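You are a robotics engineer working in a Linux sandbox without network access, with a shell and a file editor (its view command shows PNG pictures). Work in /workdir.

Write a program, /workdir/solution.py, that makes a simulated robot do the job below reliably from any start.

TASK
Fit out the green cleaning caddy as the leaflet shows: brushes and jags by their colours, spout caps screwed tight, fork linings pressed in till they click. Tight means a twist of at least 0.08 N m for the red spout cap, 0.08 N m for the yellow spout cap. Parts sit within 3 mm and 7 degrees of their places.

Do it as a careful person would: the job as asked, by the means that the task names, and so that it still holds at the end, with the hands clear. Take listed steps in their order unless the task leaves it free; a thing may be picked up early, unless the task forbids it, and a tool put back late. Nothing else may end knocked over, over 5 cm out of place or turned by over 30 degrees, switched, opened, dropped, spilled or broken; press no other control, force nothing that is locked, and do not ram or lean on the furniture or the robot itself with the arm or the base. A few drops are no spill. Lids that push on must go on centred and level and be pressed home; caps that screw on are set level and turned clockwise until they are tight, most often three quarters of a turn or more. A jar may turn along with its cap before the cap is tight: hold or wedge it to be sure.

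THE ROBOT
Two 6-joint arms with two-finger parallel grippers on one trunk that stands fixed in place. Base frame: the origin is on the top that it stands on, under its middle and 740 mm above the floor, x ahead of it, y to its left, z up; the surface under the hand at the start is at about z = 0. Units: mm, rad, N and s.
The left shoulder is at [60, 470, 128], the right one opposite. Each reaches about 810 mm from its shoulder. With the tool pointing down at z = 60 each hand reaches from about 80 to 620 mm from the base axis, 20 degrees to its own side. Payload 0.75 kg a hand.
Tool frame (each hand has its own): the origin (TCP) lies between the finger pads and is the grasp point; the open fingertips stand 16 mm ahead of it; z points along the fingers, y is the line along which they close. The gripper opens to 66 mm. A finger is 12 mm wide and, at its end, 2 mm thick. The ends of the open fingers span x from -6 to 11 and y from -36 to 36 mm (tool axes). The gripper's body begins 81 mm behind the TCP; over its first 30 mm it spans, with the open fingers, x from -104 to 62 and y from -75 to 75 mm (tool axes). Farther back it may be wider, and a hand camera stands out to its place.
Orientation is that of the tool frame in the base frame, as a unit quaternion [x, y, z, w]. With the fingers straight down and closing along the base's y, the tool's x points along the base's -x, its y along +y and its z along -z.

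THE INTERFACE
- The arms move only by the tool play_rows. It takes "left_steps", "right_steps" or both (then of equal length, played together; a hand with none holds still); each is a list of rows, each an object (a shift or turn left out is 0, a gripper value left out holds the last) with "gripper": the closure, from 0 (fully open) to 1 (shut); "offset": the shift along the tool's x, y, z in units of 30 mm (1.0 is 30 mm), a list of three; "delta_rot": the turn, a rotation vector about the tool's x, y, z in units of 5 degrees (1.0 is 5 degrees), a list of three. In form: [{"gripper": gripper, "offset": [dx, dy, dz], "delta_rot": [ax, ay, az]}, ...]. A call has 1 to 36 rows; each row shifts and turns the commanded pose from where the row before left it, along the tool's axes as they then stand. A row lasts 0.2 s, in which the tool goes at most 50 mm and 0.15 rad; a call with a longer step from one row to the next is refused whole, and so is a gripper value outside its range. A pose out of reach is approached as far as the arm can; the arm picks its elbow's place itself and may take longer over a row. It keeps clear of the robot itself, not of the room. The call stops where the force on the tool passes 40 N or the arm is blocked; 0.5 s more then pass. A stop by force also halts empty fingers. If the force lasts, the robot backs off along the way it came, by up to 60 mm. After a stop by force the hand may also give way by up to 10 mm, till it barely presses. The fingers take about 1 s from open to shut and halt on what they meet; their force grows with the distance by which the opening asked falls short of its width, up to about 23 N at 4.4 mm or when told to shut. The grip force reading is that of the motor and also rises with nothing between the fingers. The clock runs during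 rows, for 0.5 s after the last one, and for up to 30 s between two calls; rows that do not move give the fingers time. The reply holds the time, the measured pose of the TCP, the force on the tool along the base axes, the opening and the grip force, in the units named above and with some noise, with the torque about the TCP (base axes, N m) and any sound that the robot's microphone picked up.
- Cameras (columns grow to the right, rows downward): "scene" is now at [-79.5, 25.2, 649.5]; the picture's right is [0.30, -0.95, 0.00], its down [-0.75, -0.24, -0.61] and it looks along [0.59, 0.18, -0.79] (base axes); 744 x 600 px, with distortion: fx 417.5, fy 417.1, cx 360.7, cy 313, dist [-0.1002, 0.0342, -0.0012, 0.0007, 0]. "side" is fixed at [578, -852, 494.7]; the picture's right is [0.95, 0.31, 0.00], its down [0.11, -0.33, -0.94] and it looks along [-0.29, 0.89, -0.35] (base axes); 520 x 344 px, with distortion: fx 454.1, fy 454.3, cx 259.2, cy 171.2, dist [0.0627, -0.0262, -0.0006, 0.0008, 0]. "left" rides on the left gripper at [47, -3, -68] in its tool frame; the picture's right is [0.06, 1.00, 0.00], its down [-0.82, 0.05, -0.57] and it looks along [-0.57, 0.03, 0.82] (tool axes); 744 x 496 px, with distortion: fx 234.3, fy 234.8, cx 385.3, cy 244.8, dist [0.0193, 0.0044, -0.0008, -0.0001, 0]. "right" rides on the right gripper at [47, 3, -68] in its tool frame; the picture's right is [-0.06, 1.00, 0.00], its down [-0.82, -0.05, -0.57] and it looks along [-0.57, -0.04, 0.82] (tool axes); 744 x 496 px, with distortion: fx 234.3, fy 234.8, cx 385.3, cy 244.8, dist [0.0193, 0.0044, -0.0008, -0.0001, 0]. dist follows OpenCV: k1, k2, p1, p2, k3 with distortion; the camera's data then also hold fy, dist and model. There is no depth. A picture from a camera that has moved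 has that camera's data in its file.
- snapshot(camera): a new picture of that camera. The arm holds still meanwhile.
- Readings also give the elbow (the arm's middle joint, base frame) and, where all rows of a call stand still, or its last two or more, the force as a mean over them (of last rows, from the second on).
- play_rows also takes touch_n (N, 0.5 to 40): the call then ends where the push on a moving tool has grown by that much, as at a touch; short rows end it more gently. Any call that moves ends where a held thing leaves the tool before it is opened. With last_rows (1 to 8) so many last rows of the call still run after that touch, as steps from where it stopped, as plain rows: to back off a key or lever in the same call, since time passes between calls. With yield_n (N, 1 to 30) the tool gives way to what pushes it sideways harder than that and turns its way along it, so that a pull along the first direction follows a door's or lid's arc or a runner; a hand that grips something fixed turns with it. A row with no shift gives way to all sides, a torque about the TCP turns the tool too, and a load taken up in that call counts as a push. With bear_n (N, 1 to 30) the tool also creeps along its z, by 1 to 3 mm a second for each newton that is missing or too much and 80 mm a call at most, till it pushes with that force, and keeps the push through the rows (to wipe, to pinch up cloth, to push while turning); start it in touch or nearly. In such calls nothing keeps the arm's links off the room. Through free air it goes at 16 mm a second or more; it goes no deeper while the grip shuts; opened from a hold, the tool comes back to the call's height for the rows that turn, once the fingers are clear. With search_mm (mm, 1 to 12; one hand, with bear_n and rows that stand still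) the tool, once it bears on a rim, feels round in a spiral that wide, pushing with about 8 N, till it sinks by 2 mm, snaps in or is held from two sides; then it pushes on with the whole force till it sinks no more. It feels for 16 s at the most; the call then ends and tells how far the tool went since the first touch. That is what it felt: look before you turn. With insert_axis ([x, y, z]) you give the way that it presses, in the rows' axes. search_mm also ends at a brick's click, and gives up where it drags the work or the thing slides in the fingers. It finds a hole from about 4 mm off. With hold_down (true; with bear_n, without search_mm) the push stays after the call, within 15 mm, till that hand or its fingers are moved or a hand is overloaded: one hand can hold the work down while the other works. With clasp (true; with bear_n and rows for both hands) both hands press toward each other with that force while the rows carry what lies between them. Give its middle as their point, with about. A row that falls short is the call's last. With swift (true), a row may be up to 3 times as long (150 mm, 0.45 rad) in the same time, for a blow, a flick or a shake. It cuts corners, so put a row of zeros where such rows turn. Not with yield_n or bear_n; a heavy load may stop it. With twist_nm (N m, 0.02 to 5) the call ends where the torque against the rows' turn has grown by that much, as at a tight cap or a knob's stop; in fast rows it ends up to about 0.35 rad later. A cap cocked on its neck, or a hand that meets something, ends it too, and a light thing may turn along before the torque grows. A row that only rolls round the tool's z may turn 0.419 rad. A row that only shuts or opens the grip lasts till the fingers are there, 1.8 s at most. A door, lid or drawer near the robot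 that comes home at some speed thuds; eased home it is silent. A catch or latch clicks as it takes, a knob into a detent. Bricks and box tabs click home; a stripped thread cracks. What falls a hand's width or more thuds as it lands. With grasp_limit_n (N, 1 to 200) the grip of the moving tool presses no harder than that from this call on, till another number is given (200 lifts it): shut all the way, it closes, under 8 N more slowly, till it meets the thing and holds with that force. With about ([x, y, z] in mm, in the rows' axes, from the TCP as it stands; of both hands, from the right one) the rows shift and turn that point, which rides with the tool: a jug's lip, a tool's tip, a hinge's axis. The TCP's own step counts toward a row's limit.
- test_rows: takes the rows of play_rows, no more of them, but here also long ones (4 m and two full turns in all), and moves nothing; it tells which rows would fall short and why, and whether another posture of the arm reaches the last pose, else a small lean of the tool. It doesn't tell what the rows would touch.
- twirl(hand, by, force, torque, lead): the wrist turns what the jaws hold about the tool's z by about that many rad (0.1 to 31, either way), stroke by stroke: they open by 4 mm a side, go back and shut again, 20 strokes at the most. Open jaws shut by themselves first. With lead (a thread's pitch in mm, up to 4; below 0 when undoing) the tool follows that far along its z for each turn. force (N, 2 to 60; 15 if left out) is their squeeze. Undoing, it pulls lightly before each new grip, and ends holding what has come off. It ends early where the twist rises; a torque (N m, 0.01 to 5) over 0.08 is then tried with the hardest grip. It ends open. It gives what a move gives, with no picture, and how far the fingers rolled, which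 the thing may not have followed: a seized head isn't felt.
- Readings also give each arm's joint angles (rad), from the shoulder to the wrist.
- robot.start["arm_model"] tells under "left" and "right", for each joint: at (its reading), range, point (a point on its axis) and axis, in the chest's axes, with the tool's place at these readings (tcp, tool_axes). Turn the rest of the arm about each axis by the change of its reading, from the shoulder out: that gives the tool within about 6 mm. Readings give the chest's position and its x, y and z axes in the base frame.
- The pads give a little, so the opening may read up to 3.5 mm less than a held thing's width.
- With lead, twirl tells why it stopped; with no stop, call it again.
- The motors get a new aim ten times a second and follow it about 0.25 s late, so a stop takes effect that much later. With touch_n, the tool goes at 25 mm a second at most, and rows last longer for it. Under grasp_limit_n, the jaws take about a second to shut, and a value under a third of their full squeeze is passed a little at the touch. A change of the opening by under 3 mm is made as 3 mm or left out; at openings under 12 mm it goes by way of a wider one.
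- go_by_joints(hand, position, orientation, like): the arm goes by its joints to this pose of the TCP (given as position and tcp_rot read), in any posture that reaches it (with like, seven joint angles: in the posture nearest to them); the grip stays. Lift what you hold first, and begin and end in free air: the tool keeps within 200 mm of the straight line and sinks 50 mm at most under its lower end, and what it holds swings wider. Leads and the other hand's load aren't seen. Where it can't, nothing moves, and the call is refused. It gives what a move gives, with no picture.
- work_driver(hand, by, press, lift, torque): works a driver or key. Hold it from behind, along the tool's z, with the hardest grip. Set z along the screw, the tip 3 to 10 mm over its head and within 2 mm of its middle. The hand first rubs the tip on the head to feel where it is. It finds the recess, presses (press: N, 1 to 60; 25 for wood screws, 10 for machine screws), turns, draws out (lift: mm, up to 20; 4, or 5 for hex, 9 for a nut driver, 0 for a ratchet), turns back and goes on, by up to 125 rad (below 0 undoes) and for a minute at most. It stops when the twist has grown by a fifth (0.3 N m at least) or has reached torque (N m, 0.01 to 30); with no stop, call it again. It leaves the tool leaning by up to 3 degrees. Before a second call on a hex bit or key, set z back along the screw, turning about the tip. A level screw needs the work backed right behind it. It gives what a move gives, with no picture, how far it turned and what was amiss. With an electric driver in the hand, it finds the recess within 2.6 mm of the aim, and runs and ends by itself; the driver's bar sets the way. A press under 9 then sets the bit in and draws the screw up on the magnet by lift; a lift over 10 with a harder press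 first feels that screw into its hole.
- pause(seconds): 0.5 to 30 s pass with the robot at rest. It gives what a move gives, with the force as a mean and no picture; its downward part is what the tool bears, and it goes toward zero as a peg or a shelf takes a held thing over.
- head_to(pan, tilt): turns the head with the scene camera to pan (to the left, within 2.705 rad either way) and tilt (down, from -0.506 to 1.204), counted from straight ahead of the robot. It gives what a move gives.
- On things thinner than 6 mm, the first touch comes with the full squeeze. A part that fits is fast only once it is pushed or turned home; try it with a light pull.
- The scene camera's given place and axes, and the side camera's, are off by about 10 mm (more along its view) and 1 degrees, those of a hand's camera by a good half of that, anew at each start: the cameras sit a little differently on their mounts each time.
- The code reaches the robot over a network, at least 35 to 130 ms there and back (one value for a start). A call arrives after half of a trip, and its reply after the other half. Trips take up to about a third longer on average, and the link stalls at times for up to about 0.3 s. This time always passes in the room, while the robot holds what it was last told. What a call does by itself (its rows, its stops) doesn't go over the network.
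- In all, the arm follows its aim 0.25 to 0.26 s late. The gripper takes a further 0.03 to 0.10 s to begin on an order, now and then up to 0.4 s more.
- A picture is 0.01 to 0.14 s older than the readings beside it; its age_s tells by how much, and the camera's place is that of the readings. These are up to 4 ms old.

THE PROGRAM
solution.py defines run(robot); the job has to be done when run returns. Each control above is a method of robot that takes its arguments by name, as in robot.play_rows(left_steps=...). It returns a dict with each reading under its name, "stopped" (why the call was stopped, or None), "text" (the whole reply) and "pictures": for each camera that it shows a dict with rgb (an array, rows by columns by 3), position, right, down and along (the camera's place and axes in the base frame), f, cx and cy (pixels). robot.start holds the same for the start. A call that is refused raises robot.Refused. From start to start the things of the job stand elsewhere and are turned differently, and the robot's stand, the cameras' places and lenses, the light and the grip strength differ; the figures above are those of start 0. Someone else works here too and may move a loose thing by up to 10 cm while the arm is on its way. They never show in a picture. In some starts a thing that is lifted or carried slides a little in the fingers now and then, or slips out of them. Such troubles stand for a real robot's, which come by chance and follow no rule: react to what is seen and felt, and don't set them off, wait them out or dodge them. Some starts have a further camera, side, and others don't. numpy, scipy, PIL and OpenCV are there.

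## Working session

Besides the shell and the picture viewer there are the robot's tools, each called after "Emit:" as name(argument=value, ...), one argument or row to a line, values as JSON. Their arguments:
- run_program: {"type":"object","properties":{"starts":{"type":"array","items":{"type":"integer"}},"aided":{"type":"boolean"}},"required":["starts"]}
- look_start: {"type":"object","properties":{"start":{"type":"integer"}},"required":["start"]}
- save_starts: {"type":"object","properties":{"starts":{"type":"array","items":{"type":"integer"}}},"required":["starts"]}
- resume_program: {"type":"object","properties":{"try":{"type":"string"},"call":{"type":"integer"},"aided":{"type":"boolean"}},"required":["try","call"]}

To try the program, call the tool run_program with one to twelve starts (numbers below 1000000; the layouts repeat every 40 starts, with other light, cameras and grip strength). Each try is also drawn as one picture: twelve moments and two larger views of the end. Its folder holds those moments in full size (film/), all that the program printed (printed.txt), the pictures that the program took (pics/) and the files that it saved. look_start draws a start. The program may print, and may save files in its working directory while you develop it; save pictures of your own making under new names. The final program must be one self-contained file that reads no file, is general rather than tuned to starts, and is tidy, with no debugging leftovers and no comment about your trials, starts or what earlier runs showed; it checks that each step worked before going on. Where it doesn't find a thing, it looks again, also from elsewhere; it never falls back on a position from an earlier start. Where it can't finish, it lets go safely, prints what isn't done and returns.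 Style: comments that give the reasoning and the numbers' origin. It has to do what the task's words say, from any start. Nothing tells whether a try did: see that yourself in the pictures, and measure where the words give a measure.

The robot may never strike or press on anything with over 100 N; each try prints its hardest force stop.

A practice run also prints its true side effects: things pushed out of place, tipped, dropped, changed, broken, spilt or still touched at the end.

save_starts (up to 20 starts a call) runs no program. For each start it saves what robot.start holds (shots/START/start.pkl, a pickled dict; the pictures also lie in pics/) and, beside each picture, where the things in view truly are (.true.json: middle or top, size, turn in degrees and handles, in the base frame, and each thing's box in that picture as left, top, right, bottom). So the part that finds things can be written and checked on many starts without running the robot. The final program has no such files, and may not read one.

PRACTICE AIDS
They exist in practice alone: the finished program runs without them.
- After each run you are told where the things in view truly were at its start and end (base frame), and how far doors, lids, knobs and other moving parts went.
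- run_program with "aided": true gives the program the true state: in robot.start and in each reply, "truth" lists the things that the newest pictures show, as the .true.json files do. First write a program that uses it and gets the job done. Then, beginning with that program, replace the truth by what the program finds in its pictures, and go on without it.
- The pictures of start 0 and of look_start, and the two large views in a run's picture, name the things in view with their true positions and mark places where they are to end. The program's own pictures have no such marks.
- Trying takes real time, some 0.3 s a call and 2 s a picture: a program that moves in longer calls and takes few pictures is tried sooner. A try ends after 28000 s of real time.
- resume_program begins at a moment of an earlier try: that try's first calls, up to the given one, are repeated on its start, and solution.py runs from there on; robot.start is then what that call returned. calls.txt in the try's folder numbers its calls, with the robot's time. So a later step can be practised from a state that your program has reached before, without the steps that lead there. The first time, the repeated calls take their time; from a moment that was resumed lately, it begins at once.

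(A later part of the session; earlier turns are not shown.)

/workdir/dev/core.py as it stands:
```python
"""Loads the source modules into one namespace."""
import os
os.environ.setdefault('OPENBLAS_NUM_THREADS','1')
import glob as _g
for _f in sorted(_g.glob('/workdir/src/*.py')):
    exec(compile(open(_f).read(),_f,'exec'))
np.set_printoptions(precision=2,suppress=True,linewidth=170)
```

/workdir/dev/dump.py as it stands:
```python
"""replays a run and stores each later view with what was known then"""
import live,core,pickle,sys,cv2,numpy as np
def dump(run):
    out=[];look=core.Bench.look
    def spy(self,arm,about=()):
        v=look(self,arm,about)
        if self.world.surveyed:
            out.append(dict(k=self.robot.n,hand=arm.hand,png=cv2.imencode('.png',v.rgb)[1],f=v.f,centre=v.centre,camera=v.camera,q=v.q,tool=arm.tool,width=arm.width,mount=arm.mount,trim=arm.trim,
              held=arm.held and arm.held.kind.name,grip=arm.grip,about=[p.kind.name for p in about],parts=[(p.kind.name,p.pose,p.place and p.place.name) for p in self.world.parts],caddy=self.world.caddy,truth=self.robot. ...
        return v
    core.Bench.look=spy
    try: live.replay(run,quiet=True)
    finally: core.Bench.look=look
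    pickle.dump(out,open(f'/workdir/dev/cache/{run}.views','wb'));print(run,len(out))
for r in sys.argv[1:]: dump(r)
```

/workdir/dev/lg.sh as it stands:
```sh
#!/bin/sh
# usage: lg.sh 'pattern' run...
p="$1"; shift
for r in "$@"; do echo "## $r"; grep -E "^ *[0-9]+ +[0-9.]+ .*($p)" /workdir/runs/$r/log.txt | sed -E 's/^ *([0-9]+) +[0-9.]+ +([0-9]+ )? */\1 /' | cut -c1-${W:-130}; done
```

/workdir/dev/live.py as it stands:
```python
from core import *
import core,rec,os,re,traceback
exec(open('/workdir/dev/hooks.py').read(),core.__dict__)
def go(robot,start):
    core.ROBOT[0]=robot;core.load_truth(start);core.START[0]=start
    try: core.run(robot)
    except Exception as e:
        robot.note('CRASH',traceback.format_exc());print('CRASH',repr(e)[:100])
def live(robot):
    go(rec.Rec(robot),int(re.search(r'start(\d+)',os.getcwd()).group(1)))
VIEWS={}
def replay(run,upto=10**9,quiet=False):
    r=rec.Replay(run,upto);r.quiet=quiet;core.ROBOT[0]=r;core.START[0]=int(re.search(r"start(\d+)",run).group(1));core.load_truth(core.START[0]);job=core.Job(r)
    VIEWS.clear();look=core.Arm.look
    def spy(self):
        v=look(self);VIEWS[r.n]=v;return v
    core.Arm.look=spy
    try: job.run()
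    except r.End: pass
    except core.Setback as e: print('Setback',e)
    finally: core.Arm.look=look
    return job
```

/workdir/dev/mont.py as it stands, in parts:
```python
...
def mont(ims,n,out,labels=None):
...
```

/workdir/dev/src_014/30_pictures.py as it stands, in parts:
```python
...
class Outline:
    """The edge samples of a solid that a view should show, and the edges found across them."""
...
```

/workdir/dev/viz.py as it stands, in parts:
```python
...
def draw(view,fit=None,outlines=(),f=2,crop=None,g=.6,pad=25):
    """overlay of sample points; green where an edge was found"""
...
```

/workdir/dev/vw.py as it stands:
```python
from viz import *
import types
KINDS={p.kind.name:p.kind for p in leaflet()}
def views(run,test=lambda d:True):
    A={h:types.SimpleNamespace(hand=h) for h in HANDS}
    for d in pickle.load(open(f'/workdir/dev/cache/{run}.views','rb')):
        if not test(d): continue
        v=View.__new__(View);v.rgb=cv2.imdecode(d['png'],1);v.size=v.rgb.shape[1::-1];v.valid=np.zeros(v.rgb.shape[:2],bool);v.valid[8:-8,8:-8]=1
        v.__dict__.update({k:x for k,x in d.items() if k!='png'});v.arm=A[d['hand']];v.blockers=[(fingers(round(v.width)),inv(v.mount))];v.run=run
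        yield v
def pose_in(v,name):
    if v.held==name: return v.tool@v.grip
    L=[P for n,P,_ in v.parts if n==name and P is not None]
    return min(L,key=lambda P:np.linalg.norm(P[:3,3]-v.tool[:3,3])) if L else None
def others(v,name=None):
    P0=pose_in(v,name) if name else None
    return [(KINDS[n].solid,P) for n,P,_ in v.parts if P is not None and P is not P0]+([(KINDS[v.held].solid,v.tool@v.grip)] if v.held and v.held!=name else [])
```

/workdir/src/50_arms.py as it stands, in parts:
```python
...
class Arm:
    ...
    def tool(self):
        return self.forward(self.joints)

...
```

```bash
cd /workdir; W=175 dev/lg.sh 'TRIAL|SETBACK|STOP|=====' 015_start40 015_start49 015_start45 | sed 's/TRIAL //' | cut -c1-165
```

```text
## 015_start40
79 ===== tip block
104 tip_block tilt 0 OK e -1.4 0.4 pre 0.1 -0.6 -1.0 in 12.5 [0.7 -0.3 0.1 | -0.3 -0.5 0.1] [0.1 -0.4 -0.3 | 0.6 -0.4 -0.0] F [ 4. -3. -3.] [-0.  1. 11.]
114 tip_block tilt2 1 OK e 0.0 1.5 pre -1.5 0.4 -0.3 in 11.7 [0.8 0.2 -0.3 | -0.3 -0.3 0.0] [-0.2 0.4 -0.5 | 0.6 0.0 -0.1] F [-1.  2. -2.] [-2.  4. 15.]
126 tip_block drag 2 OK e 1.0 1.1 pre -0.1 0.4 -0.5 in 9.7 [0.5 -0.2 -0.2 | -0.0 -0.2 0.2] [-0.4 -0.4 -0.5 | 0.6 -0.0 0.1] F [1. 0. 0.] [-2.  5. 16.]
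135 tip_block tilt 3 OK e -0.3 1.5 pre -0.5 0.5 -0.1 in 12.5 [1.1 -0.5 -0.2 | -0.2 -0.2 -0.2] [0.4 -0.4 -0.5 | 0.6 -0.3 -0.1] F [ 3. -4. -2.] [-2.  3. 17.]
144 tip_block tilt2 1 OK e 0.6 -1.4 pre -0.3 -0.6 -0.2 in 12.7 [1.4 -0.2 0.2 | 0.0 -0.2 0.0] [0.3 -0.5 -0.5 | 0.6 -0.2 -0.0] F [-3.  3. -2.] [-3.  5. 19.]
156 tip_block drag 1 OK e 1.4 0.5 pre 1.0 -0.4 0.2 in 10.9 [0.1 0.4 -0.3 | -0.1 -0.2 0.1] [-0.6 0.1 -0.4 | 0.6 -0.2 0.1] F [ 1. -1.  0.] [-2.  2. 14.]
166 tip_block tilt 3 OK e -1.1 -1.0 pre 0.0 -0.2 -0.7 in 12.2 [0.2 -0.3 -0.4 | -0.1 -0.1 0.1] [-0.5 -0.4 -0.5 | 0.6 -0.0 0.0] F [ 4. -2. -2.] [-2.  4. 17.]
176 tip_block tilt2 0 PART e 0.9 -1.2 pre 0.4 0.2 -0.2 in 8.7 [1.7 -2.8 7.0 | -0.9 -0.6 0.0] [0.5 -8.0 10.1 | -11.3 0.1 0.1] F [-1.  1.  5.] [-9.  7. 29.]
188 tip_block drag 2 OK e 0.7 1.3 pre 0.0 -0.5 0.3 in 10.3 [1.5 0.3 1.3 | 0.0 -0.1 0.1] [0.4 -0.6 0.9 | 0.1 -0.1 -0.0] F [ 0. -0. -0.] [-2.  4. 21.]
196 tip_block tilt 2 OK e 1.1 1.0 pre 0.4 0.4 0.1 in 12.7 [1.1 0.3 1.2 | 0.0 0.0 0.3] [0.4 -0.6 1.0 | -0.9 -0.1 -0.0] F [-3.  4. -2.] [-4.  4. 19.]
204 tip_block tilt2 0 OK e 0.9 1.2 pre -0.1 -0.0 -0.4 in 12.1 [0.8 -0.3 1.1 | -0.1 -0.1 0.1] [0.1 -0.6 1.0 | 0.3 -0.1 -0.0] F [ 2. -2. -2.] [-4.  3. 19.]
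215 tip_block drag 0 OK e -1.3 0.8 pre -0.4 -0.4 -0.3 in 9.6 [0.7 -0.2 0.9 | -0.2 -0.0 0.2] [-0.2 -0.6 0.9 | -0.2 0.0 -0.0] F [ 3. -1.  1.] [-2.  3. 13.]
224 tip_block tilt 2 OK e 0.0 -0.0 pre -0.0 0.2 0.6 in 12.8 [0.6 0.1 1.2 | -0.0 -0.2 0.1] [0.4 -0.3 1.1 | 0.3 -0.2 -0.1] F [-1.  2. -2.] [-4.  3. 20.]
229 ===== red jag
255 red_jag tilt 0 OK e -1.4 0.4 pre 0.8 0.3 -0.1 in 9.6 [0.6 -1.7 0.9 | -0.7 -0.5 0.0] [0.7 1.1 1.4 | 3.8 -0.2 -0.0] F [ 4. -2.  2.] [-4.  2. 14.]
266 red_jag tilt2 1 PART e 0.0 1.5 pre 0.8 0.1 0.9 in 4.7 [1.7 -6.2 3.7 | -1.3 -0.6 0.0] [2.7 -15.1 6.4 | -17.3 -1.4 0.2] F [-2.  2. 14.] [ 1. -1. 15.]
279 red_jag drag 2 OK e 1.0 1.1 pre -0.7 -0.6 0.8 in 9.9 [0.1 -3.6 0.3 | -0.6 -0.6 0.0] [3.0 -16.2 -7.1 | -15.6 -2.9 0.2] F [ 1. -1.  1.] [ 1. -2.  7.]
289 red_jag tilt 3 OK e -0.3 1.5 pre -0.1 0.3 0.5 in 12.0 [1.2 -0.5 -4.1 | -0.1 -0.3 0.0] [2.1 -7.3 -7.7 | -3.9 -0.8 0.0] F [ 3. -4.  1.] [ 0. -1.  2.]
299 red_jag tilt2 1 OK e 0.6 -1.4 pre -0.0 -0.1 -0.8 in 11.8 [-0.7 -0.0 -4.4 | -0.1 -0.2 0.0] [0.5 -19.7 -3.7 | -22.0 -1.1 0.2] F [-2.  3. -1.] [1. 1. 1.]
310 red_jag drag 1 OK e 1.4 0.5 pre -0.4 0.4 0.3 in 11.1 [-0.1 -0.7 -4.7 | -0.1 -0.0 0.0] [0.6 -14.3 -13.3 | -11.5 -1.0 0.1] F [-0. -0.  1.] [0. 0. 2.]
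321 red_jag tilt 1 OK e -1.1 -1.0 pre 0.9 0.3 0.0 in 12.5 [-0.9 -0.2 -3.6 | 0.1 0.0 -0.0] [-1.3 -20.6 -17.6 | -16.0 -0.4 0.1] F [-2.  3. -0.] [-0. -1.  2.]
330 red_jag tilt2 1 OK e 0.9 -1.2 pre -0.7 -0.1 0.2 in 11.8 [-0.5 -0.2 -4.0 | -0.1 0.0 0.0] [0.9 -19.1 -16.9 | -10.6 -1.2 0.1] F [-1.  3. -1.] [ 1. -1.  2.]
333 no option
342 red_jag tilt 0 OK e -1.2 -0.9 pre 0.0 -0.2 -0.8 in 11.4 [0.0 -1.3 -3.1 | -0.1 -0.0 0.0] [1.3 -28.3 -15.2 | -14.8 -1.2 0.1] F [ 1. -2.  1.] [-0. -1.  2.]
351 red_jag tilt2 2 OK e -0.0 1.5 pre -0.2 0.2 0.6 in 12.6 [0.7 -0.6 -4.4 | -0.1 -0.1 -0.0] [0.4 -2.8 -17.0 | -1.0 -0.5 0.0] F [-2.  3. -1.] [ 1. -2.  2.]
354 no option
362 red_jag tilt 1 OK e -0.0 -0.0 pre 0.7 -0.0 -0.1 in 11.8 [0.1 -1.4 -3.2 | -0.2 0.3 0.0] [-2.5 0.7 -14.4 | 0.5 0.8 -0.0] F [-1.  3.  0.] [ 3. -3.  0.]
365 SETBACK the arm can't go that way
379 SETBACK the red jag has moved
382 SETBACK the red jag can't be gripped where it lies
382 ===== yellow brush
407 yellow_brush tilt 0 OK e -1.4 0.4 pre 0.0 0.1 0.1 in 11.3 [0.8 -0.1 0.5 | -0.2 -0.2 -0.0] [1.3 -0.2 0.9 | -0.5 -0.9 -0.0] F [-0. -1.  2.] [-3.  1. 13.]
417 yellow_brush tilt2 1 OK e 0.0 1.5 pre 0.2 0.7 -0.1 in 12.4 [0.6 -0.5 0.5 | -0.5 -0.4 -0.0] [0.7 0.1 1.4 | -0.5 -0.8 -0.0] F [-3.  2. -2.] [-3.  3. 13.]
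429 yellow_brush drag 2 OK e 1.0 1.1 pre 0.5 -0.4 -0.6 in 7.1 [0.8 -0.3 0.7 | -0.5 -0.4 -0.0] [1.6 -1.1 1.0 | -0.1 -0.9 -0.0] F [ 1. -1.  4.] [-0.  0.  9.]
440 yellow_brush tilt 3 OK e -0.3 1.5 pre -0.1 0.5 -0.3 in 8.7 [1.4 -0.1 -1.5 | -0.3 -0.3 -0.0] [2.1 -0.9 -0.6 | -0.2 -0.1 0.0] F [ 4. -3.  1.] [1. 2. 5.]
451 yellow_brush tilt2 1 OK e 0.6 -1.4 pre -0.5 -0.7 0.8 in 12.8 [0.5 0.1 -0.8 | -0.5 -0.4 -0.0] [1.5 -0.4 -1.3 | -1.3 -1.9 -0.0] F [-2.  2. -1.] [-2.  0. 12.]
463 yellow_brush drag 1 OK e 1.4 0.5 pre 0.6 0.6 -0.2 in 9.2 [1.0 -0.1 -1.5 | -0.3 -0.2 -0.0] [-0.5 0.9 -3.1 | -1.9 -2.6 -0.0] F [ 0. -1.  2.] [-1.  1. 13.]
471 yellow_brush tilt 3 no e -1.1 -1.0 pre -0.7 -0.2 -0.4 in 4.3 [3.2 -4.2 9.5 | -0.9 -1.4 -0.0] [1.5 -3.3 8.7 | 9.7 15.5 0.0] F [ 3. -2.  9.] [ 3. -2.  9.]
481 yellow_brush tilt2 0 PART e 0.9 -1.2 pre 0.0 0.3 0.2 in 5.6 [10.4 -3.9 6.2 | -1.4 -2.0 -0.0] [9.5 -2.3 5.5 | 5.8 6.4 0.0] F [-1.  4.  9.] [ 4.  0. 14.]
494 yellow_brush drag 2 PART e 0.7 1.3 pre -0.4 -0.8 -0.3 in 6.4 [7.7 -3.3 5.6 | -1.2 -1.9 -0.0] [8.1 -3.5 6.1 | -0.0 -2.2 -0.0] F [-1.  1. 10.] [ 3.  1. 14.]
497 no option
498 no option
499 no option
500 no option
501 no option
502 no option
503 no option
504 no option
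505 no option
506 no option
507 no option
507 SETBACK no
507 SETBACK there is nowhere to put the yellow brush
507 SETBACK there is nowhere to put the yellow brush
## 015_start49
74 ===== tip block
99 tip_block tilt 3 OK e 1.4 0.6 pre -0.3 -0.0 -0.9 in 12.8 [1.5 -0.4 -1.0 | -0.1 -0.2 0.2] [-0.1 1.0 -1.2 | 0.8 -0.1 0.2] F [ 2. -3. -3.] [ 1.  0. 14.]
109 tip_block tilt2 2 OK e 1.4 -0.6 pre -0.4 -0.2 -1.2 in 10.7 [0.0 -0.1 -0.7 | -0.2 -0.2 -0.0] [-0.8 1.0 -0.6 | 0.1 -0.3 -0.1] F [-3.  2. -2.] [1. 0. 4.]
121 tip_block drag 0 OK e 0.0 -1.5 pre -0.1 -0.7 1.2 in 9.6 [0.3 -1.0 -1.3 | -0.0 0.2 0.0] [-0.4 0.1 -1.3 | 0.6 0.3 0.0] F [1. 1. 1.] [-1.  1. 10.]
128 tip_block tilt 2 no e -0.6 -1.4 pre -0.4 0.5 -0.3 in 3.6 [1.5 -1.9 16.4 | -0.4 -1.0 -0.3] [1.7 -0.8 17.1 | -0.1 -3.1 -0.4] F [-10.  10.  17.] [-10.  10.  17.]
136 tip_block tilt2 0 OK e 0.8 1.2 pre -0.5 -0.1 -0.6 in 11.6 [1.0 -1.5 -0.5 | -0.5 -0.4 0.2] [0.0 -0.0 -0.8 | 0.3 -0.2 -0.1] F [ 2. -2. -2.] [-2.  3. 10.]
148 tip_block drag 1 OK e -1.0 -1.1 pre 0.4 -0.8 -0.0 in 8.7 [1.4 -1.1 -0.5 | -0.4 -0.2 0.3] [0.5 0.1 -0.4 | 0.3 0.5 -0.0] F [ 0. -0. -0.] [-1.  1.  8.]
157 tip_block tilt 2 OK e 0.9 -1.2 pre 0.3 -0.4 -0.4 in 11.3 [1.3 -1.5 -0.8 | -0.2 -0.2 0.0] [0.5 -0.4 -0.7 | 0.3 -0.1 -0.1] F [-2.  2. -2.] [ 0. -1.  2.]
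167 tip_block tilt2 3 OK e -1.3 -0.7 pre 0.1 0.5 0.7 in 12.1 [0.9 -1.3 -0.9 | -0.1 -0.4 -0.1] [-0.1 -0.4 -0.7 | 0.4 -0.1 -0.2] F [ 5. -2. -2.] [-2.  2. 13.]
180 tip_block drag 1 OK e 1.5 0.3 pre -1.0 -0.2 -0.7 in 8.0 [1.6 -1.4 -0.7 | -0.4 -0.3 0.2] [0.7 -0.2 -0.6 | 0.4 -0.3 0.0] F [-1. -0.  0.] [-2.  1.  8.]
190 tip_block tilt 3 OK e 1.2 0.8 pre 1.4 -0.3 -0.7 in 10.6 [1.5 -1.6 -0.4 | -0.4 -0.5 0.1] [0.5 -0.3 -0.6 | 0.4 -0.5 -0.0] F [ 3. -4. -1.] [0. 0. 9.]
199 tip_block tilt2 2 OK e -0.7 1.3 pre -0.6 -0.1 -0.3 in 12.2 [0.3 -0.6 -0.5 | -0.2 -0.3 0.0] [-0.4 0.5 -0.5 | 0.3 -0.5 -0.1] F [-3.  1. -1.] [-1.  2. 10.]
209 tip_block drag 3 OK e -0.2 1.5 pre 0.4 0.3 0.4 in 9.9 [1.3 -0.8 -0.5 | -0.3 -0.3 0.3] [0.7 0.3 -0.6 | 0.4 -0.5 0.2] F [ 1. -1. -0.] [-3.  2. 15.]
217 tip_block tilt 0 OK e 0.0 -0.0 pre 0.3 0.1 -0.5 in 11.8 [0.9 -1.1 -0.5 | -0.1 -0.3 -0.0] [0.1 0.3 -0.4 | 0.7 -0.2 -0.1] F [ 3. -3. -2.] [-2. -0.  5.]
222 ===== yellow jag
246 yellow_jag tilt 2 PART e 0.0 0.0 pre 0.4 0.4 -0.5 in 9.3 [3.1 -3.4 4.1 | -0.9 -0.6 -0.0] [0.9 -1.2 4.6 | 0.7 -0.0 -0.0] F [-0.  1. 10.] [-4.  5. 27.]
256 yellow_jag tilt 2 PART e 0.0 -0.0 pre -0.6 0.2 -0.2 in 9.0 [3.7 -3.7 4.6 | -1.0 -0.9 -0.0] [1.7 -1.6 4.9 | 1.1 -0.3 -0.0] F [-1.  0.  9.] [-6.  4. 29.]
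264 yellow_jag tilt 3 no e 0.0 -0.0 pre 0.5 -0.1 -0.1 in -4.3 [4.4 -4.3 18.1 | -2.2 -1.8 -0.0] [3.1 -2.9 19.1 | -2.5 -1.3 -0.0] F [-12.  14.  35.] [-12.  14.  35.]
273 yellow_jag tilt 3 no e 0.0 -0.0 pre 0.1 -0.3 0.5 in -5.7 [4.5 -4.3 19.5 | -2.2 -2.0 -0.1] [3.3 -3.3 20.3 | -2.0 -1.7 -0.1] F [-9.  9. 35.] [-9.  9. 35.]
281 STOP play_rows stopped in row 18 (left hand): the force on the tool passed its limit at 40 N (the readings are from after the stop); the commanded pose is now th
282 yellow_jag tilt 3 no e 0.0 0.0 pre 0.7 -0.0 1.2 in -6.6 [4.0 -6.5 20.4 | -2.3 -2.0 -0.1] [2.1 -5.6 21.2 | -1.0 -1.5 -0.1] F [-2.  1.  6.] [-2.  1.  6.]
291 STOP play_rows stopped in row 3 (left hand): the force on the tool passed its limit at 42 N (the readings are from after the stop); the commanded pose is now the
292 yellow_jag tilt 2 OK e -0.0 0.0 pre 0.4 -1.5 2.0 in 6.5 [3.2 -3.5 7.2 | -1.1 -1.3 -0.1] [0.6 3.0 0.8 | 4.6 1.3 0.0] F [-1.  1. 16.] [-1.  1.  6.]
297 ===== blue brush
318 SETBACK there is nowhere to put the blue brush
318 SETBACK there is nowhere to put the blue brush
318 SETBACK there is nowhere to put the blue brush
## 015_start45
74 ===== solvent bottle
99 solvent_bottle tilt 3 OK e -0.2 1.5 pre -0.3 -0.5 -0.1 in 10.7 [2.5 -1.0 0.3 | -0.3 -0.3 0.3] [-0.4 -0.3 0.9 | 0.5 2.7 0.7] F [ 3. -5. -2.] [-0.  1.  5.]
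111 solvent_bottle tilt2 2 OK e -0.1 1.5 pre 0.0 -0.9 1.0 in 11.6 [2.7 -1.0 0.2 | -0.2 -0.5 0.1] [-0.2 -0.9 1.7 | 0.6 2.3 0.4] F [ 0. -4. -1.] [-3.  2.  7.]
124 solvent_bottle drag 0 OK e -0.8 1.3 pre -0.3 0.5 -0.9 in 8.7 [1.1 -0.6 1.3 | -0.2 -0.5 0.2] [0.8 -0.3 1.4 | 0.1 0.5 0.6] F [-1. -0.  2.] [-3.  4. 11.]
135 solvent_bottle tilt 0 OK e -1.5 0.2 pre -0.0 -0.9 0.1 in 10.2 [0.2 -0.1 0.9 | -0.3 -0.2 -0.0] [0.6 0.1 1.7 | -0.1 -0.5 0.6] F [-1.  2. -0.] [-4.  2.  7.]
147 solvent_bottle tilt2 0 OK e -0.3 1.5 pre 0.4 0.3 0.7 in 11.3 [1.6 0.1 0.6 | -0.1 -0.8 -0.2] [1.3 -0.2 2.5 | -0.1 -0.7 -0.7] F [-3.  3.  0.] [-1.  3. 11.]
160 solvent_bottle drag 0 OK e 1.4 -0.4 pre 0.4 -1.1 0.9 in 11.6 [1.3 -0.3 1.7 | -0.0 -0.5 -0.3] [1.3 -0.4 2.5 | -0.2 -0.3 -0.1] F [-2.  1.  1.] [-1.  3. 10.]
170 solvent_bottle tilt 0 no e 1.2 -0.9 pre 0.3 -0.1 0.7 in -1.7 [5.8 -5.4 25.7 | -1.5 -1.2 -0.1] [2.4 -6.1 26.1 | -2.4 3.1 -0.1] F [-5.  5. 15.] [-5.  5. 15.]
179 solvent_bottle tilt2 3 OK e 1.0 1.1 pre 0.3 0.5 0.2 in 12.1 [1.8 -0.5 0.6 | -0.3 -0.1 0.1] [-2.2 0.0 1.6 | 0.4 4.7 -0.3] F [ 3. -5. -2.] [-0.  0.  5.]
190 solvent_bottle drag 3 OK e 0.9 1.2 pre -0.4 0.1 -0.1 in 8.8 [2.2 -0.2 1.9 | 0.1 -0.7 -0.6] [-0.5 -0.5 2.3 | -0.4 2.1 -1.5] F [-0. -0.  1.] [-2.  3. 12.]
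201 solvent_bottle tilt 3 OK e 1.3 0.7 pre 0.5 0.4 0.1 in 11.7 [4.1 -0.9 3.7 | -0.1 -1.0 0.2] [-3.3 -0.4 3.6 | -0.4 8.0 -1.0] F [ 5. -6. -3.] [-2.  3. 12.]
204 no option
205 no option
206 no option
207 no option
208 no option
209 no option
210 no option
211 no option
212 no option
213 no option
213 SETBACK no
220 STOP play_rows stopped in row 5 (left hand): the force on the tool changed by as much as was asked; the commanded pose now lies on the row's line, as far along a
244 STOP play_rows stopped in row 5 (left hand): the force on the tool changed by as much as was asked; the commanded pose now lies on the row's line, as far along a
272 STOP play_rows stopped in row 5 (left hand): the force on the tool changed by as much as was asked; the commanded pose now lies on the row's line, as far along a
313 STOP play_rows stopped in row 3 (left hand): the force on the tool changed by as much as was asked; the commanded pose now lies on the row's line, as far along a
343 STOP play_rows stopped in row 3 (left hand): the force on the tool changed by as much as was asked; the commanded pose now lies on the row's line, as far along a
348 SETBACK the solvent bottle can't be gripped where it lies
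348 SETBACK the solvent bottle can't be gripped where it lies
348 ===== oil bottle
374 oil_bottle tilt 1 OK e -0.2 1.5 pre -0.2 -0.1 1.2 in 9.7 [-0.7 0.1 0.3 | -0.3 -0.0 -0.2] [0.0 -1.3 -0.9 | -0.5 0.2 -0.3] F [-2.  4. -0.] [-3.  2.  6.]
385 oil_bottle tilt2 2 OK e -0.1 1.5 pre 0.5 0.8 -0.6 in 13.2 [0.2 -0.5 -0.7 | 0.2 0.1 -0.1] [0.4 -0.6 -1.1 | 0.3 0.6 -0.1] F [ 1. -4.  0.] [-3.  3. 12.]
398 oil_bottle drag 0 OK e -0.8 1.3 pre 0.1 0.7 0.3 in 10.0 [0.1 -0.3 -0.3 | -0.1 -0.4 -0.1] [0.4 -0.9 -0.7 | -0.2 0.1 -0.3] F [ 1. -0.  2.] [-1.  1.  9.]
410 oil_bottle tilt 0 OK e -1.5 0.2 pre -0.7 -0.7 -0.2 in 11.0 [-0.1 -0.8 -0.2 | -0.5 0.1 -0.1] [0.4 -0.6 -1.0 | -0.4 0.3 -0.1] F [-1.  3. -0.] [-0.  0.  6.]
422 oil_bottle tilt2 0 OK e -0.3 1.5 pre 0.7 -0.5 1.0 in 10.4 [0.1 -0.5 -0.3 | -0.3 -0.2 -0.4] [0.1 -1.2 -0.7 | -0.4 0.2 -0.6] F [-1.  3. -0.] [-2.  0.  9.]
434 oil_bottle drag 0 OK e 1.4 -0.4 pre 0.9 -0.1 0.5 in 12.8 [-0.6 -0.6 -0.7 | 0.2 0.1 -0.0] [-0.4 -0.5 -1.0 | 0.2 1.0 0.1] F [-0.  1.  1.] [-2.  3. 13.]
445 oil_bottle tilt 0 OK e 1.2 -0.9 pre -0.0 0.0 -0.2 in 12.4 [0.4 -0.6 -0.1 | -0.1 -0.3 -0.1] [0.3 -1.1 -0.8 | -0.2 0.2 -0.3] F [-2.  4. -1.] [-1.  2.  6.]
455 oil_bottle tilt2 3 OK e 1.0 1.1 pre 0.3 -0.1 -0.0 in 12.9 [0.6 -1.0 -0.8 | -0.2 -0.2 -0.2] [-0.6 -1.1 -0.8 | 0.0 1.8 -0.6] F [ 2. -6. -1.] [-1.  0. 10.]
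467 oil_bottle drag 3 OK e 0.9 1.2 pre 0.3 -0.4 0.3 in 9.6 [0.1 -0.2 -0.3 | -0.1 -0.3 -0.2] [0.3 -0.9 -0.5 | -0.3 0.2 -0.4] F [ 0. -2.  1.] [-2.  2. 10.]
476 oil_bottle tilt 1 OK e 1.3 0.7 pre -0.3 -0.1 -0.5 in 12.1 [-0.3 -0.1 -0.3 | -0.3 -0.4 -0.3] [-0.4 -1.2 -0.3 | -0.9 -0.5 -0.7] F [-2.  4. -0.] [-3.  5.  8.]
486 oil_bottle tilt2 0 OK e 0.9 1.2 pre 0.6 -0.1 0.2 in 11.3 [0.1 -0.6 -0.7 | -0.5 -0.3 -0.4] [-1.0 -0.8 -0.7 | -0.8 0.6 -1.0] F [-1.  4. -0.] [-1.  0.  7.]
499 oil_bottle drag 1 OK e 1.3 -0.7 pre 0.3 -0.8 -0.0 in 10.5 [0.3 0.4 -0.3 | 0.1 -0.5 -0.0] [-0.1 0.1 -0.8 | -0.1 0.5 -0.4] F [-1. -1.  1.] [-2.  2. 11.]
510 oil_bottle tilt 1 OK e -0.0 0.0 pre -0.1 0.5 -0.3 in 12.0 [-0.4 -0.0 0.1 | -0.3 -0.4 -0.3] [-0.7 -0.8 -0.7 | -0.6 0.4 -0.8] F [-2.  3. -0.] [-2.  3.  9.]
```

```bash
cd /workdir; W=175 dev/lg.sh 'TRIAL|SETBACK|STOP|=====' 015_start44 015_start53 015_start71 015_start72 | grep -v 'no option' | sed -E 's/TRIAL //; s/pre [-0-9. ]+in/in/; s/\] \[/]@[/; s/ \[[^@]*@/ /; s/STOP play_rows.*passed its limit/STOP/; s/the commanded.*//' | cut -c1-125
```

```text
## 015_start44
74 ===== brass guide
98 brass_guide tilt 0 OK e -1.3 0.8 in 10.7 [0.6 -0.4 -0.2 | -0.1 0.1 -0.0] F [ 0. -0.  2.] [-6.  5. 12.]
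110 brass_guide tilt2 1 OK e 0.7 1.3 in 6.9 [0.9 -0.4 -0.0 | -0.1 1.1 -0.0] F [-6.  5.  9.] [-4.  2.  9.]
120 brass_guide drag 1 OK e -0.4 1.5 in 8.8 [0.7 -0.3 -0.2 | 0.0 0.1 0.0] F [-1.  0.  1.] [-5.  3. 10.]
130 brass_guide tilt 0 no e 1.1 1.0 in 1.5 [7.2 -0.3 19.2 | -0.6 17.2 -0.0] F [ 4.  1. 14.] [ 4.  1. 14.]
140 brass_guide tilt2 2 OK e 1.2 0.9 in 11.3 [2.0 -0.3 -0.3 | -0.1 -0.9 -0.0] F [ 2. -3. -0.] [-4.  2. 10.]
151 brass_guide drag 3 OK e -0.5 -1.4 in 10.3 [0.7 -0.1 -0.3 | -0.3 -1.0 -0.0] F [ 0. -0.  1.] [-2.  1.  6.]
162 brass_guide tilt 2 OK e -1.3 -0.8 in 10.7 [0.9 -0.1 -0.2 | -0.3 -1.2 -0.0] F [-0.  1.  1.] [-4.  1.  9.]
171 brass_guide tilt2 2 OK e -0.9 1.2 in 12.2 [0.3 -0.2 -0.3 | 0.3 1.0 -0.0] F [ 1. -3. -2.] [-9.  4. 10.]
181 brass_guide drag 1 OK e 0.8 -1.3 in 10.8 [0.5 -0.2 -0.3 | 0.0 -1.1 0.0] F [-1.  0.  1.] [-9.  5. 12.]
191 brass_guide tilt 0 no e 1.1 1.0 in 0.8 [8.5 0.1 20.9 | -0.5 -1.5 0.0] F [ 2. -0. 14.] [ 2. -0. 14.]
200 brass_guide tilt2 2 no e -1.3 -0.8 in -0.9 [1.8 -5.5 21.9 | -0.9 -0.8 0.0] F [-4.  2. 13.] [-4.  2. 13.]
210 brass_guide drag 0 no e 1.4 -0.4 in -0.8 [5.9 -3.4 21.8 | -0.3 0.7 0.0] F [-0. -0. 12.] [-0. -0. 12.]
218 brass_guide tilt 2 no e 0.0 -0.0 in -0.3 [2.8 -4.3 21.4 | 0.2 7.6 0.0] F [-3.  4. 16.] [-3.  4. 16.]
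225 STOP at 43 N (the readings are from after the stop); 
226 brass_guide tilt 3 PART e 0.0 0.0 in 12.1 [-0.7 -0.1 7.2 | -0.4 -0.1 -0.0] F [-8.  4.  4.] [-3.  2. 10.]
237 brass_guide tilt 3 PART e 0.0 0.0 in 10.9 [-0.5 -0.2 7.3 | -0.4 0.4 -0.0] F [-8.  5.  3.] [-19.  11.  33.]
245 STOP at 42 N (the readings are from after the stop); 
246 brass_guide tilt 3 PART e 0.0 -0.0 in 10.3 [-0.5 -0.3 9.4 | -0.5 -0.2 0.0] F [-8.  4.  5.] [-2.  3.  9.]
254 STOP at 45 N (the readings are from after the stop); 
255 brass_guide tilt 3 PART e 0.0 0.0 in 12.1 [-0.6 -0.3 9.6 | -0.0 -0.4 0.0] F [-8.  4.  4.] [-1.  1. 10.]
263 STOP at 45 N (the readings are from after the stop); 
264 brass_guide tilt 3 PART e 0.0 -0.0 in 10.4 [-0.8 -0.4 10.4 | -0.3 -0.5 -0.0] F [-9.  3.  4.] [-2.  2. 11.]
272 STOP at 44 N (the readings are from after the stop); 
273 brass_guide tilt 3 PART e -0.0 -0.0 in 9.7 [-0.6 -0.5 10.4 | -0.2 -0.2 -0.0] F [-5.  3.  2.] [-1.  1.  5.]
283 STOP at 43 N (the readings are from after the stop); 
284 brass_guide tilt 3 PART e -0.0 -0.0 in 11.8 [-0.5 -0.3 11.4 | 1.0 -0.7 0.0] F [-1.  2.  1.] [-0. -0.  5.]
286 SETBACK no
294 STOP play_rows stopped in row 5 (left hand): the force on the tool changed by as much as was asked; 
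299 SETBACK the brass guide can't be gripped where it lies
299 SETBACK the brass guide can't be gripped where it lies
299 ===== patch tin
340 patch_tin tilt 0 OK e -1.3 0.8 in 13.6 [-0.6 -0.2 0.1 | -0.6 0.4 0.0] F [ 3. -4. -3.] [-5.  4.  6.]
349 patch_tin tilt2 1 OK e 0.7 1.3 in 13.4 [-0.8 -0.4 -0.2 | -0.1 -0.5 -0.0] F [ 4. -3. -1.] [-0.  3. 10.]
360 patch_tin drag 1 OK e -0.4 1.5 in 9.8 [-0.2 -0.5 -0.2 | 0.1 -0.9 0.0] F [ 2. -1.  0.] [ 1.  1. 12.]
369 patch_tin tilt 0 OK e 1.1 1.0 in 12.8 [-0.1 -0.4 -0.2 | -0.2 -0.4 0.0] F [ 3. -4. -2.] [ 1.  2. 13.]
380 patch_tin tilt2 2 OK e 1.2 0.9 in 11.0 [-0.1 -0.5 0.1 | -0.6 0.1 -0.0] F [-3.  3. -0.] [-2.  2.  8.]
390 patch_tin drag 3 OK e -0.5 -1.4 in 10.0 [-0.2 -0.5 0.0 | -0.5 -0.1 0.0] F [-1.  2.  1.] [-0.  2. 10.]
400 patch_tin tilt 2 OK e -1.3 -0.8 in 12.6 [-0.1 -0.5 0.0 | -0.3 -0.4 0.0] F [-3.  6.  0.] [-0.  2.  7.]
410 patch_tin tilt2 2 OK e -0.9 1.2 in 11.0 [-0.1 -0.5 -0.1 | -0.3 -0.3 -0.0] F [-4.  3. -1.] [ 2.  1. 13.]
421 patch_tin drag 1 OK e 0.8 -1.3 in 8.7 [-0.7 -0.4 0.6 | 0.6 0.9 -0.0] F [-1.  1.  2.] [-0.  1.  8.]
431 patch_tin tilt 0 PART e 1.1 1.0 in 4.9 [3.4 -1.5 7.7 | -7.9 -18.4 0.0] F [-1.  1.  9.] [-5.  8. 18.]
442 patch_tin tilt2 2 OK e -1.3 -0.8 in 12.6 [-1.0 -0.8 0.6 | -0.3 -0.0 0.0] F [-3.  4. -0.] [-0.  3.  9.]
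453 patch_tin drag 0 OK e 1.4 -0.4 in 11.0 [0.3 -2.4 0.8 | -0.6 -0.6 -0.0] F [ 0. -1.  1.] [ 3. -2. 10.]
463 patch_tin tilt 2 OK e 0.0 -0.0 in 10.5 [1.2 -3.4 1.0 | -0.5 -0.8 -0.0] F [-6.  8.  2.] [ 1.  1. 14.]
## 015_start53
74 ===== brass guide
98 STOP play_rows stopped in row 5 (right hand): the force on the tool changed by as much as was asked; 
132 brass_guide tilt 1 OK e -1.1 -1.0 in 9.0 [-1.2 -0.5 2.5 | 0.1 1.1 -0.0] F [-2.  3.  4.] [-2.  2. 18.]
143 brass_guide tilt2 3 OK e -1.4 0.4 in 12.3 [-1.0 -0.0 2.2 | -0.2 1.2 0.0] F [ 5. -3. -2.] [-4.  4. 14.]
154 brass_guide drag 2 no e 1.4 -0.6 in 3.6 [-0.4 -0.0 20.8 | 0.6 9.2 0.0] F [-2.  3. 14.] [-2.  3. 14.]
164 brass_guide tilt 0 OK e -0.2 -1.5 in 12.3 [-0.1 -0.5 0.5 | 0.1 -0.3 0.0] F [-0.  0.  1.] [-5.  4. 12.]
174 brass_guide tilt2 0 no e 0.9 -1.2 in 0.1 [7.3 -3.4 20.7 | -1.5 8.6 -0.0] F [-2.  5. 14.] [-2.  5. 14.]
186 brass_guide drag 2 OK e 1.3 -0.8 in 11.4 [0.2 -0.5 -0.3 | -0.1 0.1 0.0] F [-0.  1.  0.] [-4.  3. 12.]
195 brass_guide tilt 2 no e -0.0 -1.5 in -1.0 [2.7 -6.4 21.8 | -0.8 -0.6 0.0] F [-7.  4. 19.] [-7.  4. 19.]
203 brass_guide tilt2 0 no e 1.1 -1.0 in -0.6 [6.7 -2.2 21.5 | -0.8 7.0 0.0] F [-3.  6. 14.] [-3.  6. 14.]
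215 brass_guide drag 2 OK e 0.7 1.3 in 8.6 [-0.2 -0.3 0.2 | -0.1 -1.4 0.0] F [-2.  1.  2.] [-7.  5. 11.]
226 brass_guide tilt 1 OK e 0.2 1.5 in 11.8 [1.3 -1.9 0.1 | 0.1 1.3 -0.0] F [-1. -2.  2.] [-8.  5. 14.]
237 brass_guide tilt2 1 OK e 0.2 1.5 in 12.4 [3.0 -1.7 -0.1 | -0.2 -0.7 -0.0] F [-0. -1. -3.] [-6.  4. 13.]
249 brass_guide drag 2 OK e -0.9 1.2 in 9.0 [2.1 -1.7 -0.3 | 0.2 1.7 -0.0] F [-1. -0.  1.] [-5.  6. 11.]
259 brass_guide tilt 3 no e -0.0 -0.0 in -1.9 [6.6 -4.9 22.1 | -0.8 0.8 0.0] F [-4.  4. 18.] [-4.  4. 18.]
268 brass_guide tilt 0 no e 0.0 -0.0 in -1.9 [7.2 -2.1 22.4 | -1.1 -1.8 -0.0] F [-3.  2. 17.] [-3.  2. 17.]
277 brass_guide tilt 1 OK e -0.0 0.0 in 11.4 [0.9 -1.7 0.5 | -0.1 0.2 -0.0] F [ 0. -0.  1.] [-5.  4. 11.]
282 ===== patch tin
306 patch_tin tilt 1 OK e -1.1 -1.0 in 11.6 [-0.9 0.2 -1.0 | -0.3 1.1 0.0] F [-2.  3. -1.] [1. 0. 8.]
315 patch_tin tilt2 3 OK e -1.4 0.4 in 11.6 [0.5 -0.3 -0.6 | -0.2 0.8 -0.0] F [ 3. -4. -0.] [-1. -0.  7.]
326 patch_tin drag 2 OK e 1.4 -0.6 in 8.6 [0.3 -1.0 -1.1 | 0.2 1.3 -0.0] F [ 1. -0.  1.] [ 1. -0. 13.]
334 patch_tin tilt 0 OK e -0.2 -1.5 in 11.5 [-0.7 -0.0 -1.0 | -0.5 0.6 0.0] F [-1.  3. -2.] [ 1.  0. 10.]
342 patch_tin tilt2 0 OK e 0.9 -1.2 in 11.8 [1.0 -0.0 -1.1 | -0.3 0.9 -0.0] F [-2.  3. -0.] [-0. -1. 10.]
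353 patch_tin drag 2 OK e 1.3 -0.8 in 10.1 [-0.7 0.9 -1.0 | -0.5 1.0 0.0] F [ 1. -0.  2.] [1. 2. 8.]
364 patch_tin tilt 2 OK e -0.0 -1.5 in 12.1 [-0.6 -0.4 -1.2 | -0.2 0.9 0.0] F [ 2. -5. -2.] [ 1. -2. 10.]
373 patch_tin tilt2 0 OK e 1.1 -1.0 in 12.2 [0.7 -0.3 -1.1 | -0.4 0.5 0.0] F [-3.  4. -0.] [-1.  2.  7.]
384 patch_tin drag 2 OK e 0.7 1.3 in 9.5 [1.2 -0.6 -1.2 | -0.2 0.7 0.0] F [0. 0. 1.] [-1.  0.  8.]
393 patch_tin tilt 1 OK e 0.2 1.5 in 11.6 [0.7 -0.3 -1.1 | -0.1 0.6 0.0] F [-2.  2. -1.] [1. 0. 7.]
401 patch_tin tilt2 1 OK e 0.2 1.5 in 10.9 [0.2 -0.5 -0.8 | -0.1 -0.3 -0.0] F [-2.  3. -1.] [-1.  1.  5.]
413 patch_tin drag 2 OK e -0.9 1.2 in 9.0 [0.6 0.0 -1.2 | -0.1 0.8 0.0] F [ 0. -1.  1.] [-1. -0. 10.]
421 patch_tin tilt 3 OK e -0.0 -0.0 in 13.0 [2.2 -2.1 -0.9 | 0.1 1.0 -0.0] F [ 2. -4. -3.] [-2.  2. 13.]
## 015_start71
74 ===== rod handle
100 rod_handle tilt 0 OK e -0.7 1.3 in 11.8 [1.2 -0.3 0.5 | 0.0 0.3 0.0] F [-2.  1.  0.] [-4.  2. 10.]
109 rod_handle tilt2 1 OK e -0.1 1.5 in 11.7 [1.3 -0.1 0.3 | 0.5 0.2 0.0] F [-2. -1. -2.] [-4.  1. 12.]
121 rod_handle drag 1 OK e 0.7 -1.4 in 9.2 [1.0 0.5 1.1 | 0.8 -0.3 -0.0] F [-2. -2.  2.] [-2.  0. 11.]
132 rod_handle tilt 1 OK e -0.1 1.5 in 11.5 [0.4 0.1 0.9 | 0.2 -0.6 -0.0] F [-2. -2.  1.] [-1.  0. 11.]
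143 rod_handle tilt2 1 OK e -1.5 -0.1 in 11.9 [0.3 -0.2 1.1 | 0.5 -0.5 -0.0] F [-2. -0. -2.] [-2.  0. 10.]
154 rod_handle drag 2 OK e -1.5 -0.0 in 8.8 [0.8 -0.5 1.1 | -0.1 0.0 -0.0] F [ 2. -1.  1.] [-3.  0. 11.]
165 rod_handle tilt 3 OK e 1.4 -0.6 in 10.8 [1.1 -0.0 1.0 | -0.3 1.3 -0.0] F [3. 1. 2.] [-1.  1. 12.]
175 rod_handle tilt2 2 OK e 0.1 -1.5 in 11.6 [0.3 -0.4 1.1 | 0.6 0.4 -0.0] F [ 0. -2. -2.] [-3.  1. 12.]
186 rod_handle drag 0 OK e -0.9 -1.2 in 10.6 [0.1 -0.5 1.1 | 0.1 0.2 0.0] F [-2.  1.  2.] [-2.  2. 10.]
195 rod_handle tilt 0 OK e -0.9 1.2 in 12.1 [0.6 -0.5 1.0 | 0.2 0.3 0.0] F [-2.  2. -1.] [-4.  2. 12.]
205 rod_handle tilt2 3 OK e -1.1 1.0 in 10.3 [0.0 -0.5 1.1 | 0.2 0.7 0.0] F [ 2. -1.  0.] [-4.  2. 14.]
216 rod_handle drag 1 OK e 0.6 1.4 in 9.8 [0.2 -0.4 1.2 | 0.9 0.7 -0.0] F [ 0. -1.  2.] [-2.  2. 12.]
226 rod_handle tilt 2 OK e -0.0 0.0 in 12.6 [0.2 -0.6 1.2 | 0.4 0.8 0.0] F [ 1. -1.  0.] [-2.  1. 11.]
231 ===== right fork
257 right_fork tilt 2 OK e -0.7 1.3 in 11.9 [0.8 -0.3 -0.9 | 0.3 -0.0 -0.1] F [ 4. -8.  0.] [ 0. -2. 12.]
267 right_fork tilt2 1 OK e 0.4 -1.4 in 12.8 [1.1 -0.9 -0.9 | -0.3 -0.1 -0.0] F [-4.  6. -2.] [-0. -2. 12.]
279 right_fork drag 1 OK e 1.5 -0.2 in 10.6 [0.9 -0.7 -0.8 | -0.3 0.0 0.0] F [ 3. -6.  1.] [ 1. -4.  6.]
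290 right_fork tilt 0 OK e -0.1 1.5 in 12.3 [0.7 -0.5 -0.8 | 0.0 -0.0 0.2] F [-3.  5. -3.] [-1. -2. 11.]
302 right_fork tilt2 2 OK e -1.5 -0.1 in 9.8 [-0.6 -0.1 -0.6 | -0.5 -0.0 -0.1] F [ 4. -6.  0.] [ 1. -0.  6.]
315 right_fork drag 0 OK e 0.5 1.4 in 9.2 [0.5 -0.7 -0.7 | -0.3 0.3 -0.1] F [-1. -1. -0.] [ 0. -1.  9.]
325 right_fork tilt 2 no e 0.6 -1.4 in 1.6 [3.8 -1.3 40.1 | -0.1 -1.3 -0.5] F [ 3. -4.  7.] [ 3. -4.  7.]
336 right_fork tilt2 1 OK e -1.0 1.1 in 13.4 [0.8 -0.7 -0.6 | -0.6 -0.0 0.0] F [-3.  5. -2.] [ 1. -1. 10.]
349 right_fork drag 2 OK e 0.1 -1.5 in 9.4 [0.4 -0.2 -0.7 | 0.5 0.2 0.3] F [ 4. -7.  1.] [ 1. -1.  9.]
359 right_fork tilt 0 OK e -0.9 -1.2 in 12.7 [0.6 -0.8 -0.7 | -0.5 0.2 -0.0] F [-2.  6. -2.] [ 1. -1. 11.]
371 right_fork tilt2 0 OK e -0.9 1.2 in 11.2 [0.8 -0.5 -0.8 | -0.5 0.1 0.2] F [-4.  4. -3.] [-1.  0. 10.]
384 right_fork drag 1 OK e -1.1 1.0 in 11.7 [1.2 -0.8 -0.7 | -0.3 -0.0 -0.1] F [ 3. -5.  0.] [ 0. -1. 13.]
394 right_fork tilt 1 OK e 0.0 -0.0 in 12.3 [1.4 -0.7 -0.7 | -0.4 -0.1 -0.1] F [-4.  7. -3.] [ 1. -1. 10.]
## 015_start72
74 ===== left fork
99 left_fork tilt 1 OK e 1.3 0.7 in 13.3 [-1.0 -0.2 0.8 | 0.3 0.8 0.1] F [-6.  2. -1.] [-3.  2. 16.]
110 left_fork tilt2 2 OK e -0.8 1.2 in 11.2 [0.0 0.2 0.6 | 0.4 0.2 -0.2] F [ 2. -3. -1.] [-4.  1. 17.]
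123 left_fork drag 1 OK e -0.5 1.4 in 9.6 [0.2 -0.3 0.4 | -0.4 0.2 0.0] F [-1.  0.  1.] [-5.  2. 16.]
135 left_fork tilt 2 OK e 1.5 -0.2 in 12.3 [0.2 0.4 1.5 | 0.6 0.2 -0.1] F [-0. -0.  0.] [-6.  1. 17.]
147 left_fork tilt2 1 OK e 0.2 1.5 in 11.5 [-0.1 0.1 -5.4 | -0.2 0.8 -0.1] F [-3.  1. -3.] [-2.  1.  8.]
160 left_fork drag 1 PART e -1.0 -1.1 in 5.6 [15.2 -3.0 17.4 | -1.1 -4.3 -0.1] F [ 1.  0. 13.] [-10.   4.  36.]
171 left_fork tilt 0 PART e -1.4 0.4 in 13.3 [16.2 -0.6 7.7 | -1.2 -3.0 0.6] F [ 2. -1.  0.] [ 9.  1. 18.]
183 left_fork tilt2 2 PART e -1.4 0.5 in 12.2 [5.5 1.6 7.0 | 0.1 -0.7 -0.6] F [ 3. -2. -1.] [-6.  5. 32.]
195 left_fork drag 2 PART e 1.3 0.8 in 8.9 [9.1 1.9 8.0 | 0.4 -2.2 -0.3] F [ 1. -1.  1.] [-7.  6. 32.]
207 left_fork tilt 3 PART e -0.2 -1.5 in 11.3 [9.8 -4.5 10.7 | -1.5 -2.1 -0.1] F [ 3. -2. -0.] [-4.  2. 25.]
218 left_fork tilt2 2 PART e 1.1 -1.0 in 13.0 [7.8 1.2 8.7 | 0.2 -1.7 -0.4] F [ 2. -2. -1.] [-7.  5. 33.]
230 left_fork drag 1 PART e -0.9 1.2 in 10.3 [5.3 0.8 9.1 | -0.1 -0.9 -0.7] F [-1. -1.  1.] [-6.  4. 28.]
242 left_fork tilt 3 PART e -0.0 0.0 in 11.7 [6.9 0.4 9.3 | -0.2 -1.1 -0.4] F [ 3. -1. -1.] [-9.  5. 38.]
254 left_fork tilt 2 PART e -0.0 -0.0 in 11.9 [6.6 0.5 9.7 | -0.2 -1.3 -0.5] F [ 0. -0.  1.] [-9.  5. 35.]
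265 STOP at 42 N (the readings are from after the stop); 
266 left_fork tilt 1 PART e -0.0 -0.0 in 12.5 [5.8 0.2 9.7 | -0.2 -0.8 -0.9] F [-2.  2. -2.] [-1.  0.  2.]
278 left_fork tilt 3 PART e -0.0 0.0 in 13.1 [11.9 -2.5 11.5 | -0.7 -2.7 -0.4] F [ 2. -2.  0.] [-8.  3. 33.]
290 left_fork tilt 2 PART e 0.0 -0.0 in 11.9 [11.0 -2.7 11.7 | -0.6 -2.4 -0.9] F [-0. -0.  0.] [-5.  4. 29.]
302 left_fork tilt 1 PART e 0.0 0.0 in 11.8 [11.6 -4.0 11.9 | -0.6 -2.6 -1.1] F [-1.  2. -2.] [-7.  4. 36.]
314 left_fork tilt 2 PART e 0.0 0.0 in 12.5 [9.9 -3.8 12.1 | -0.9 -2.4 -0.4] F [-0. -1. -1.] [-6.  3. 31.]
325 left_fork tilt 3 PART e -0.0 0.0 in 12.2 [12.0 -3.0 12.2 | -0.7 -2.5 -0.2] F [ 3. -2. -0.] [-7.  3. 33.]
327 SETBACK no
327 SETBACK there is nowhere to put the fork
327 SETBACK there is nowhere to put the fork
```

```bash
cd /workdir/dev; cat > dump2.py <<'E'
import x2,sys,runpy
runpy.run_path('dump.py')
E
(python3 dump2.py 015_start40 015_start45 015_start53 > /tmp/d1.txt 2>&1) & python3 dump2.py 015_start49 015_start72 015_start44 015_start71 > /tmp/d2.txt 2>&1; wait; cat /tmp/d1.txt /tmp/d2.txt
cat > g2.py <<'E'
from vw import *
ims=[];L=[];z=float(os.environ.get('Z',1));n=int(os.environ.get('N',2))
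for a in sys.argv[1:]:
    run,ks=a.split(':');ks=list(map(int,ks.split(',')))
    for v in views(run[:3]+'_start'+run[3:],lambda d:d['k'] in ks):
        o=[Outline(v,CADDY,v.caddy,others(v))]+([Outline(v,KINDS[v.held].solid,v.tool@v.grip)] if v.held else [])
        o+=[Outline(v,KINDS[nm].solid,P,[t for t in others(v) if t[1] is not P]) for nm,P,pl in v.parts if P is not None and (nm in v.about or pl)]
        w,h=1200/n/z,800/n/z;cy=200 if z==1 else 190
        ims.append(draw(v,outlines=o,f=z,crop=(372-w/2,cy-h/2,372+w/2,cy+h/2),g=.55));L.append('%s %d'%(run,v.k))
mont(ims,n,'a',L)
E
Z=1.6 N=3 python3 g2.py 01540:246,255,266,279 01549:237,246 01572:135,147,160
```

```text
Setback there is nowhere to put the yellow brush
015_start40 89
Not done: ['solvent bottle']
015_start45 87
Not done: []
015_start53 67
Setback there is nowhere to put the blue brush
015_start49 49
Setback there is nowhere to put the fork
015_start72 42
Not done: ['brass guide']
015_start44 77
Not done: []
015_start71 58
```

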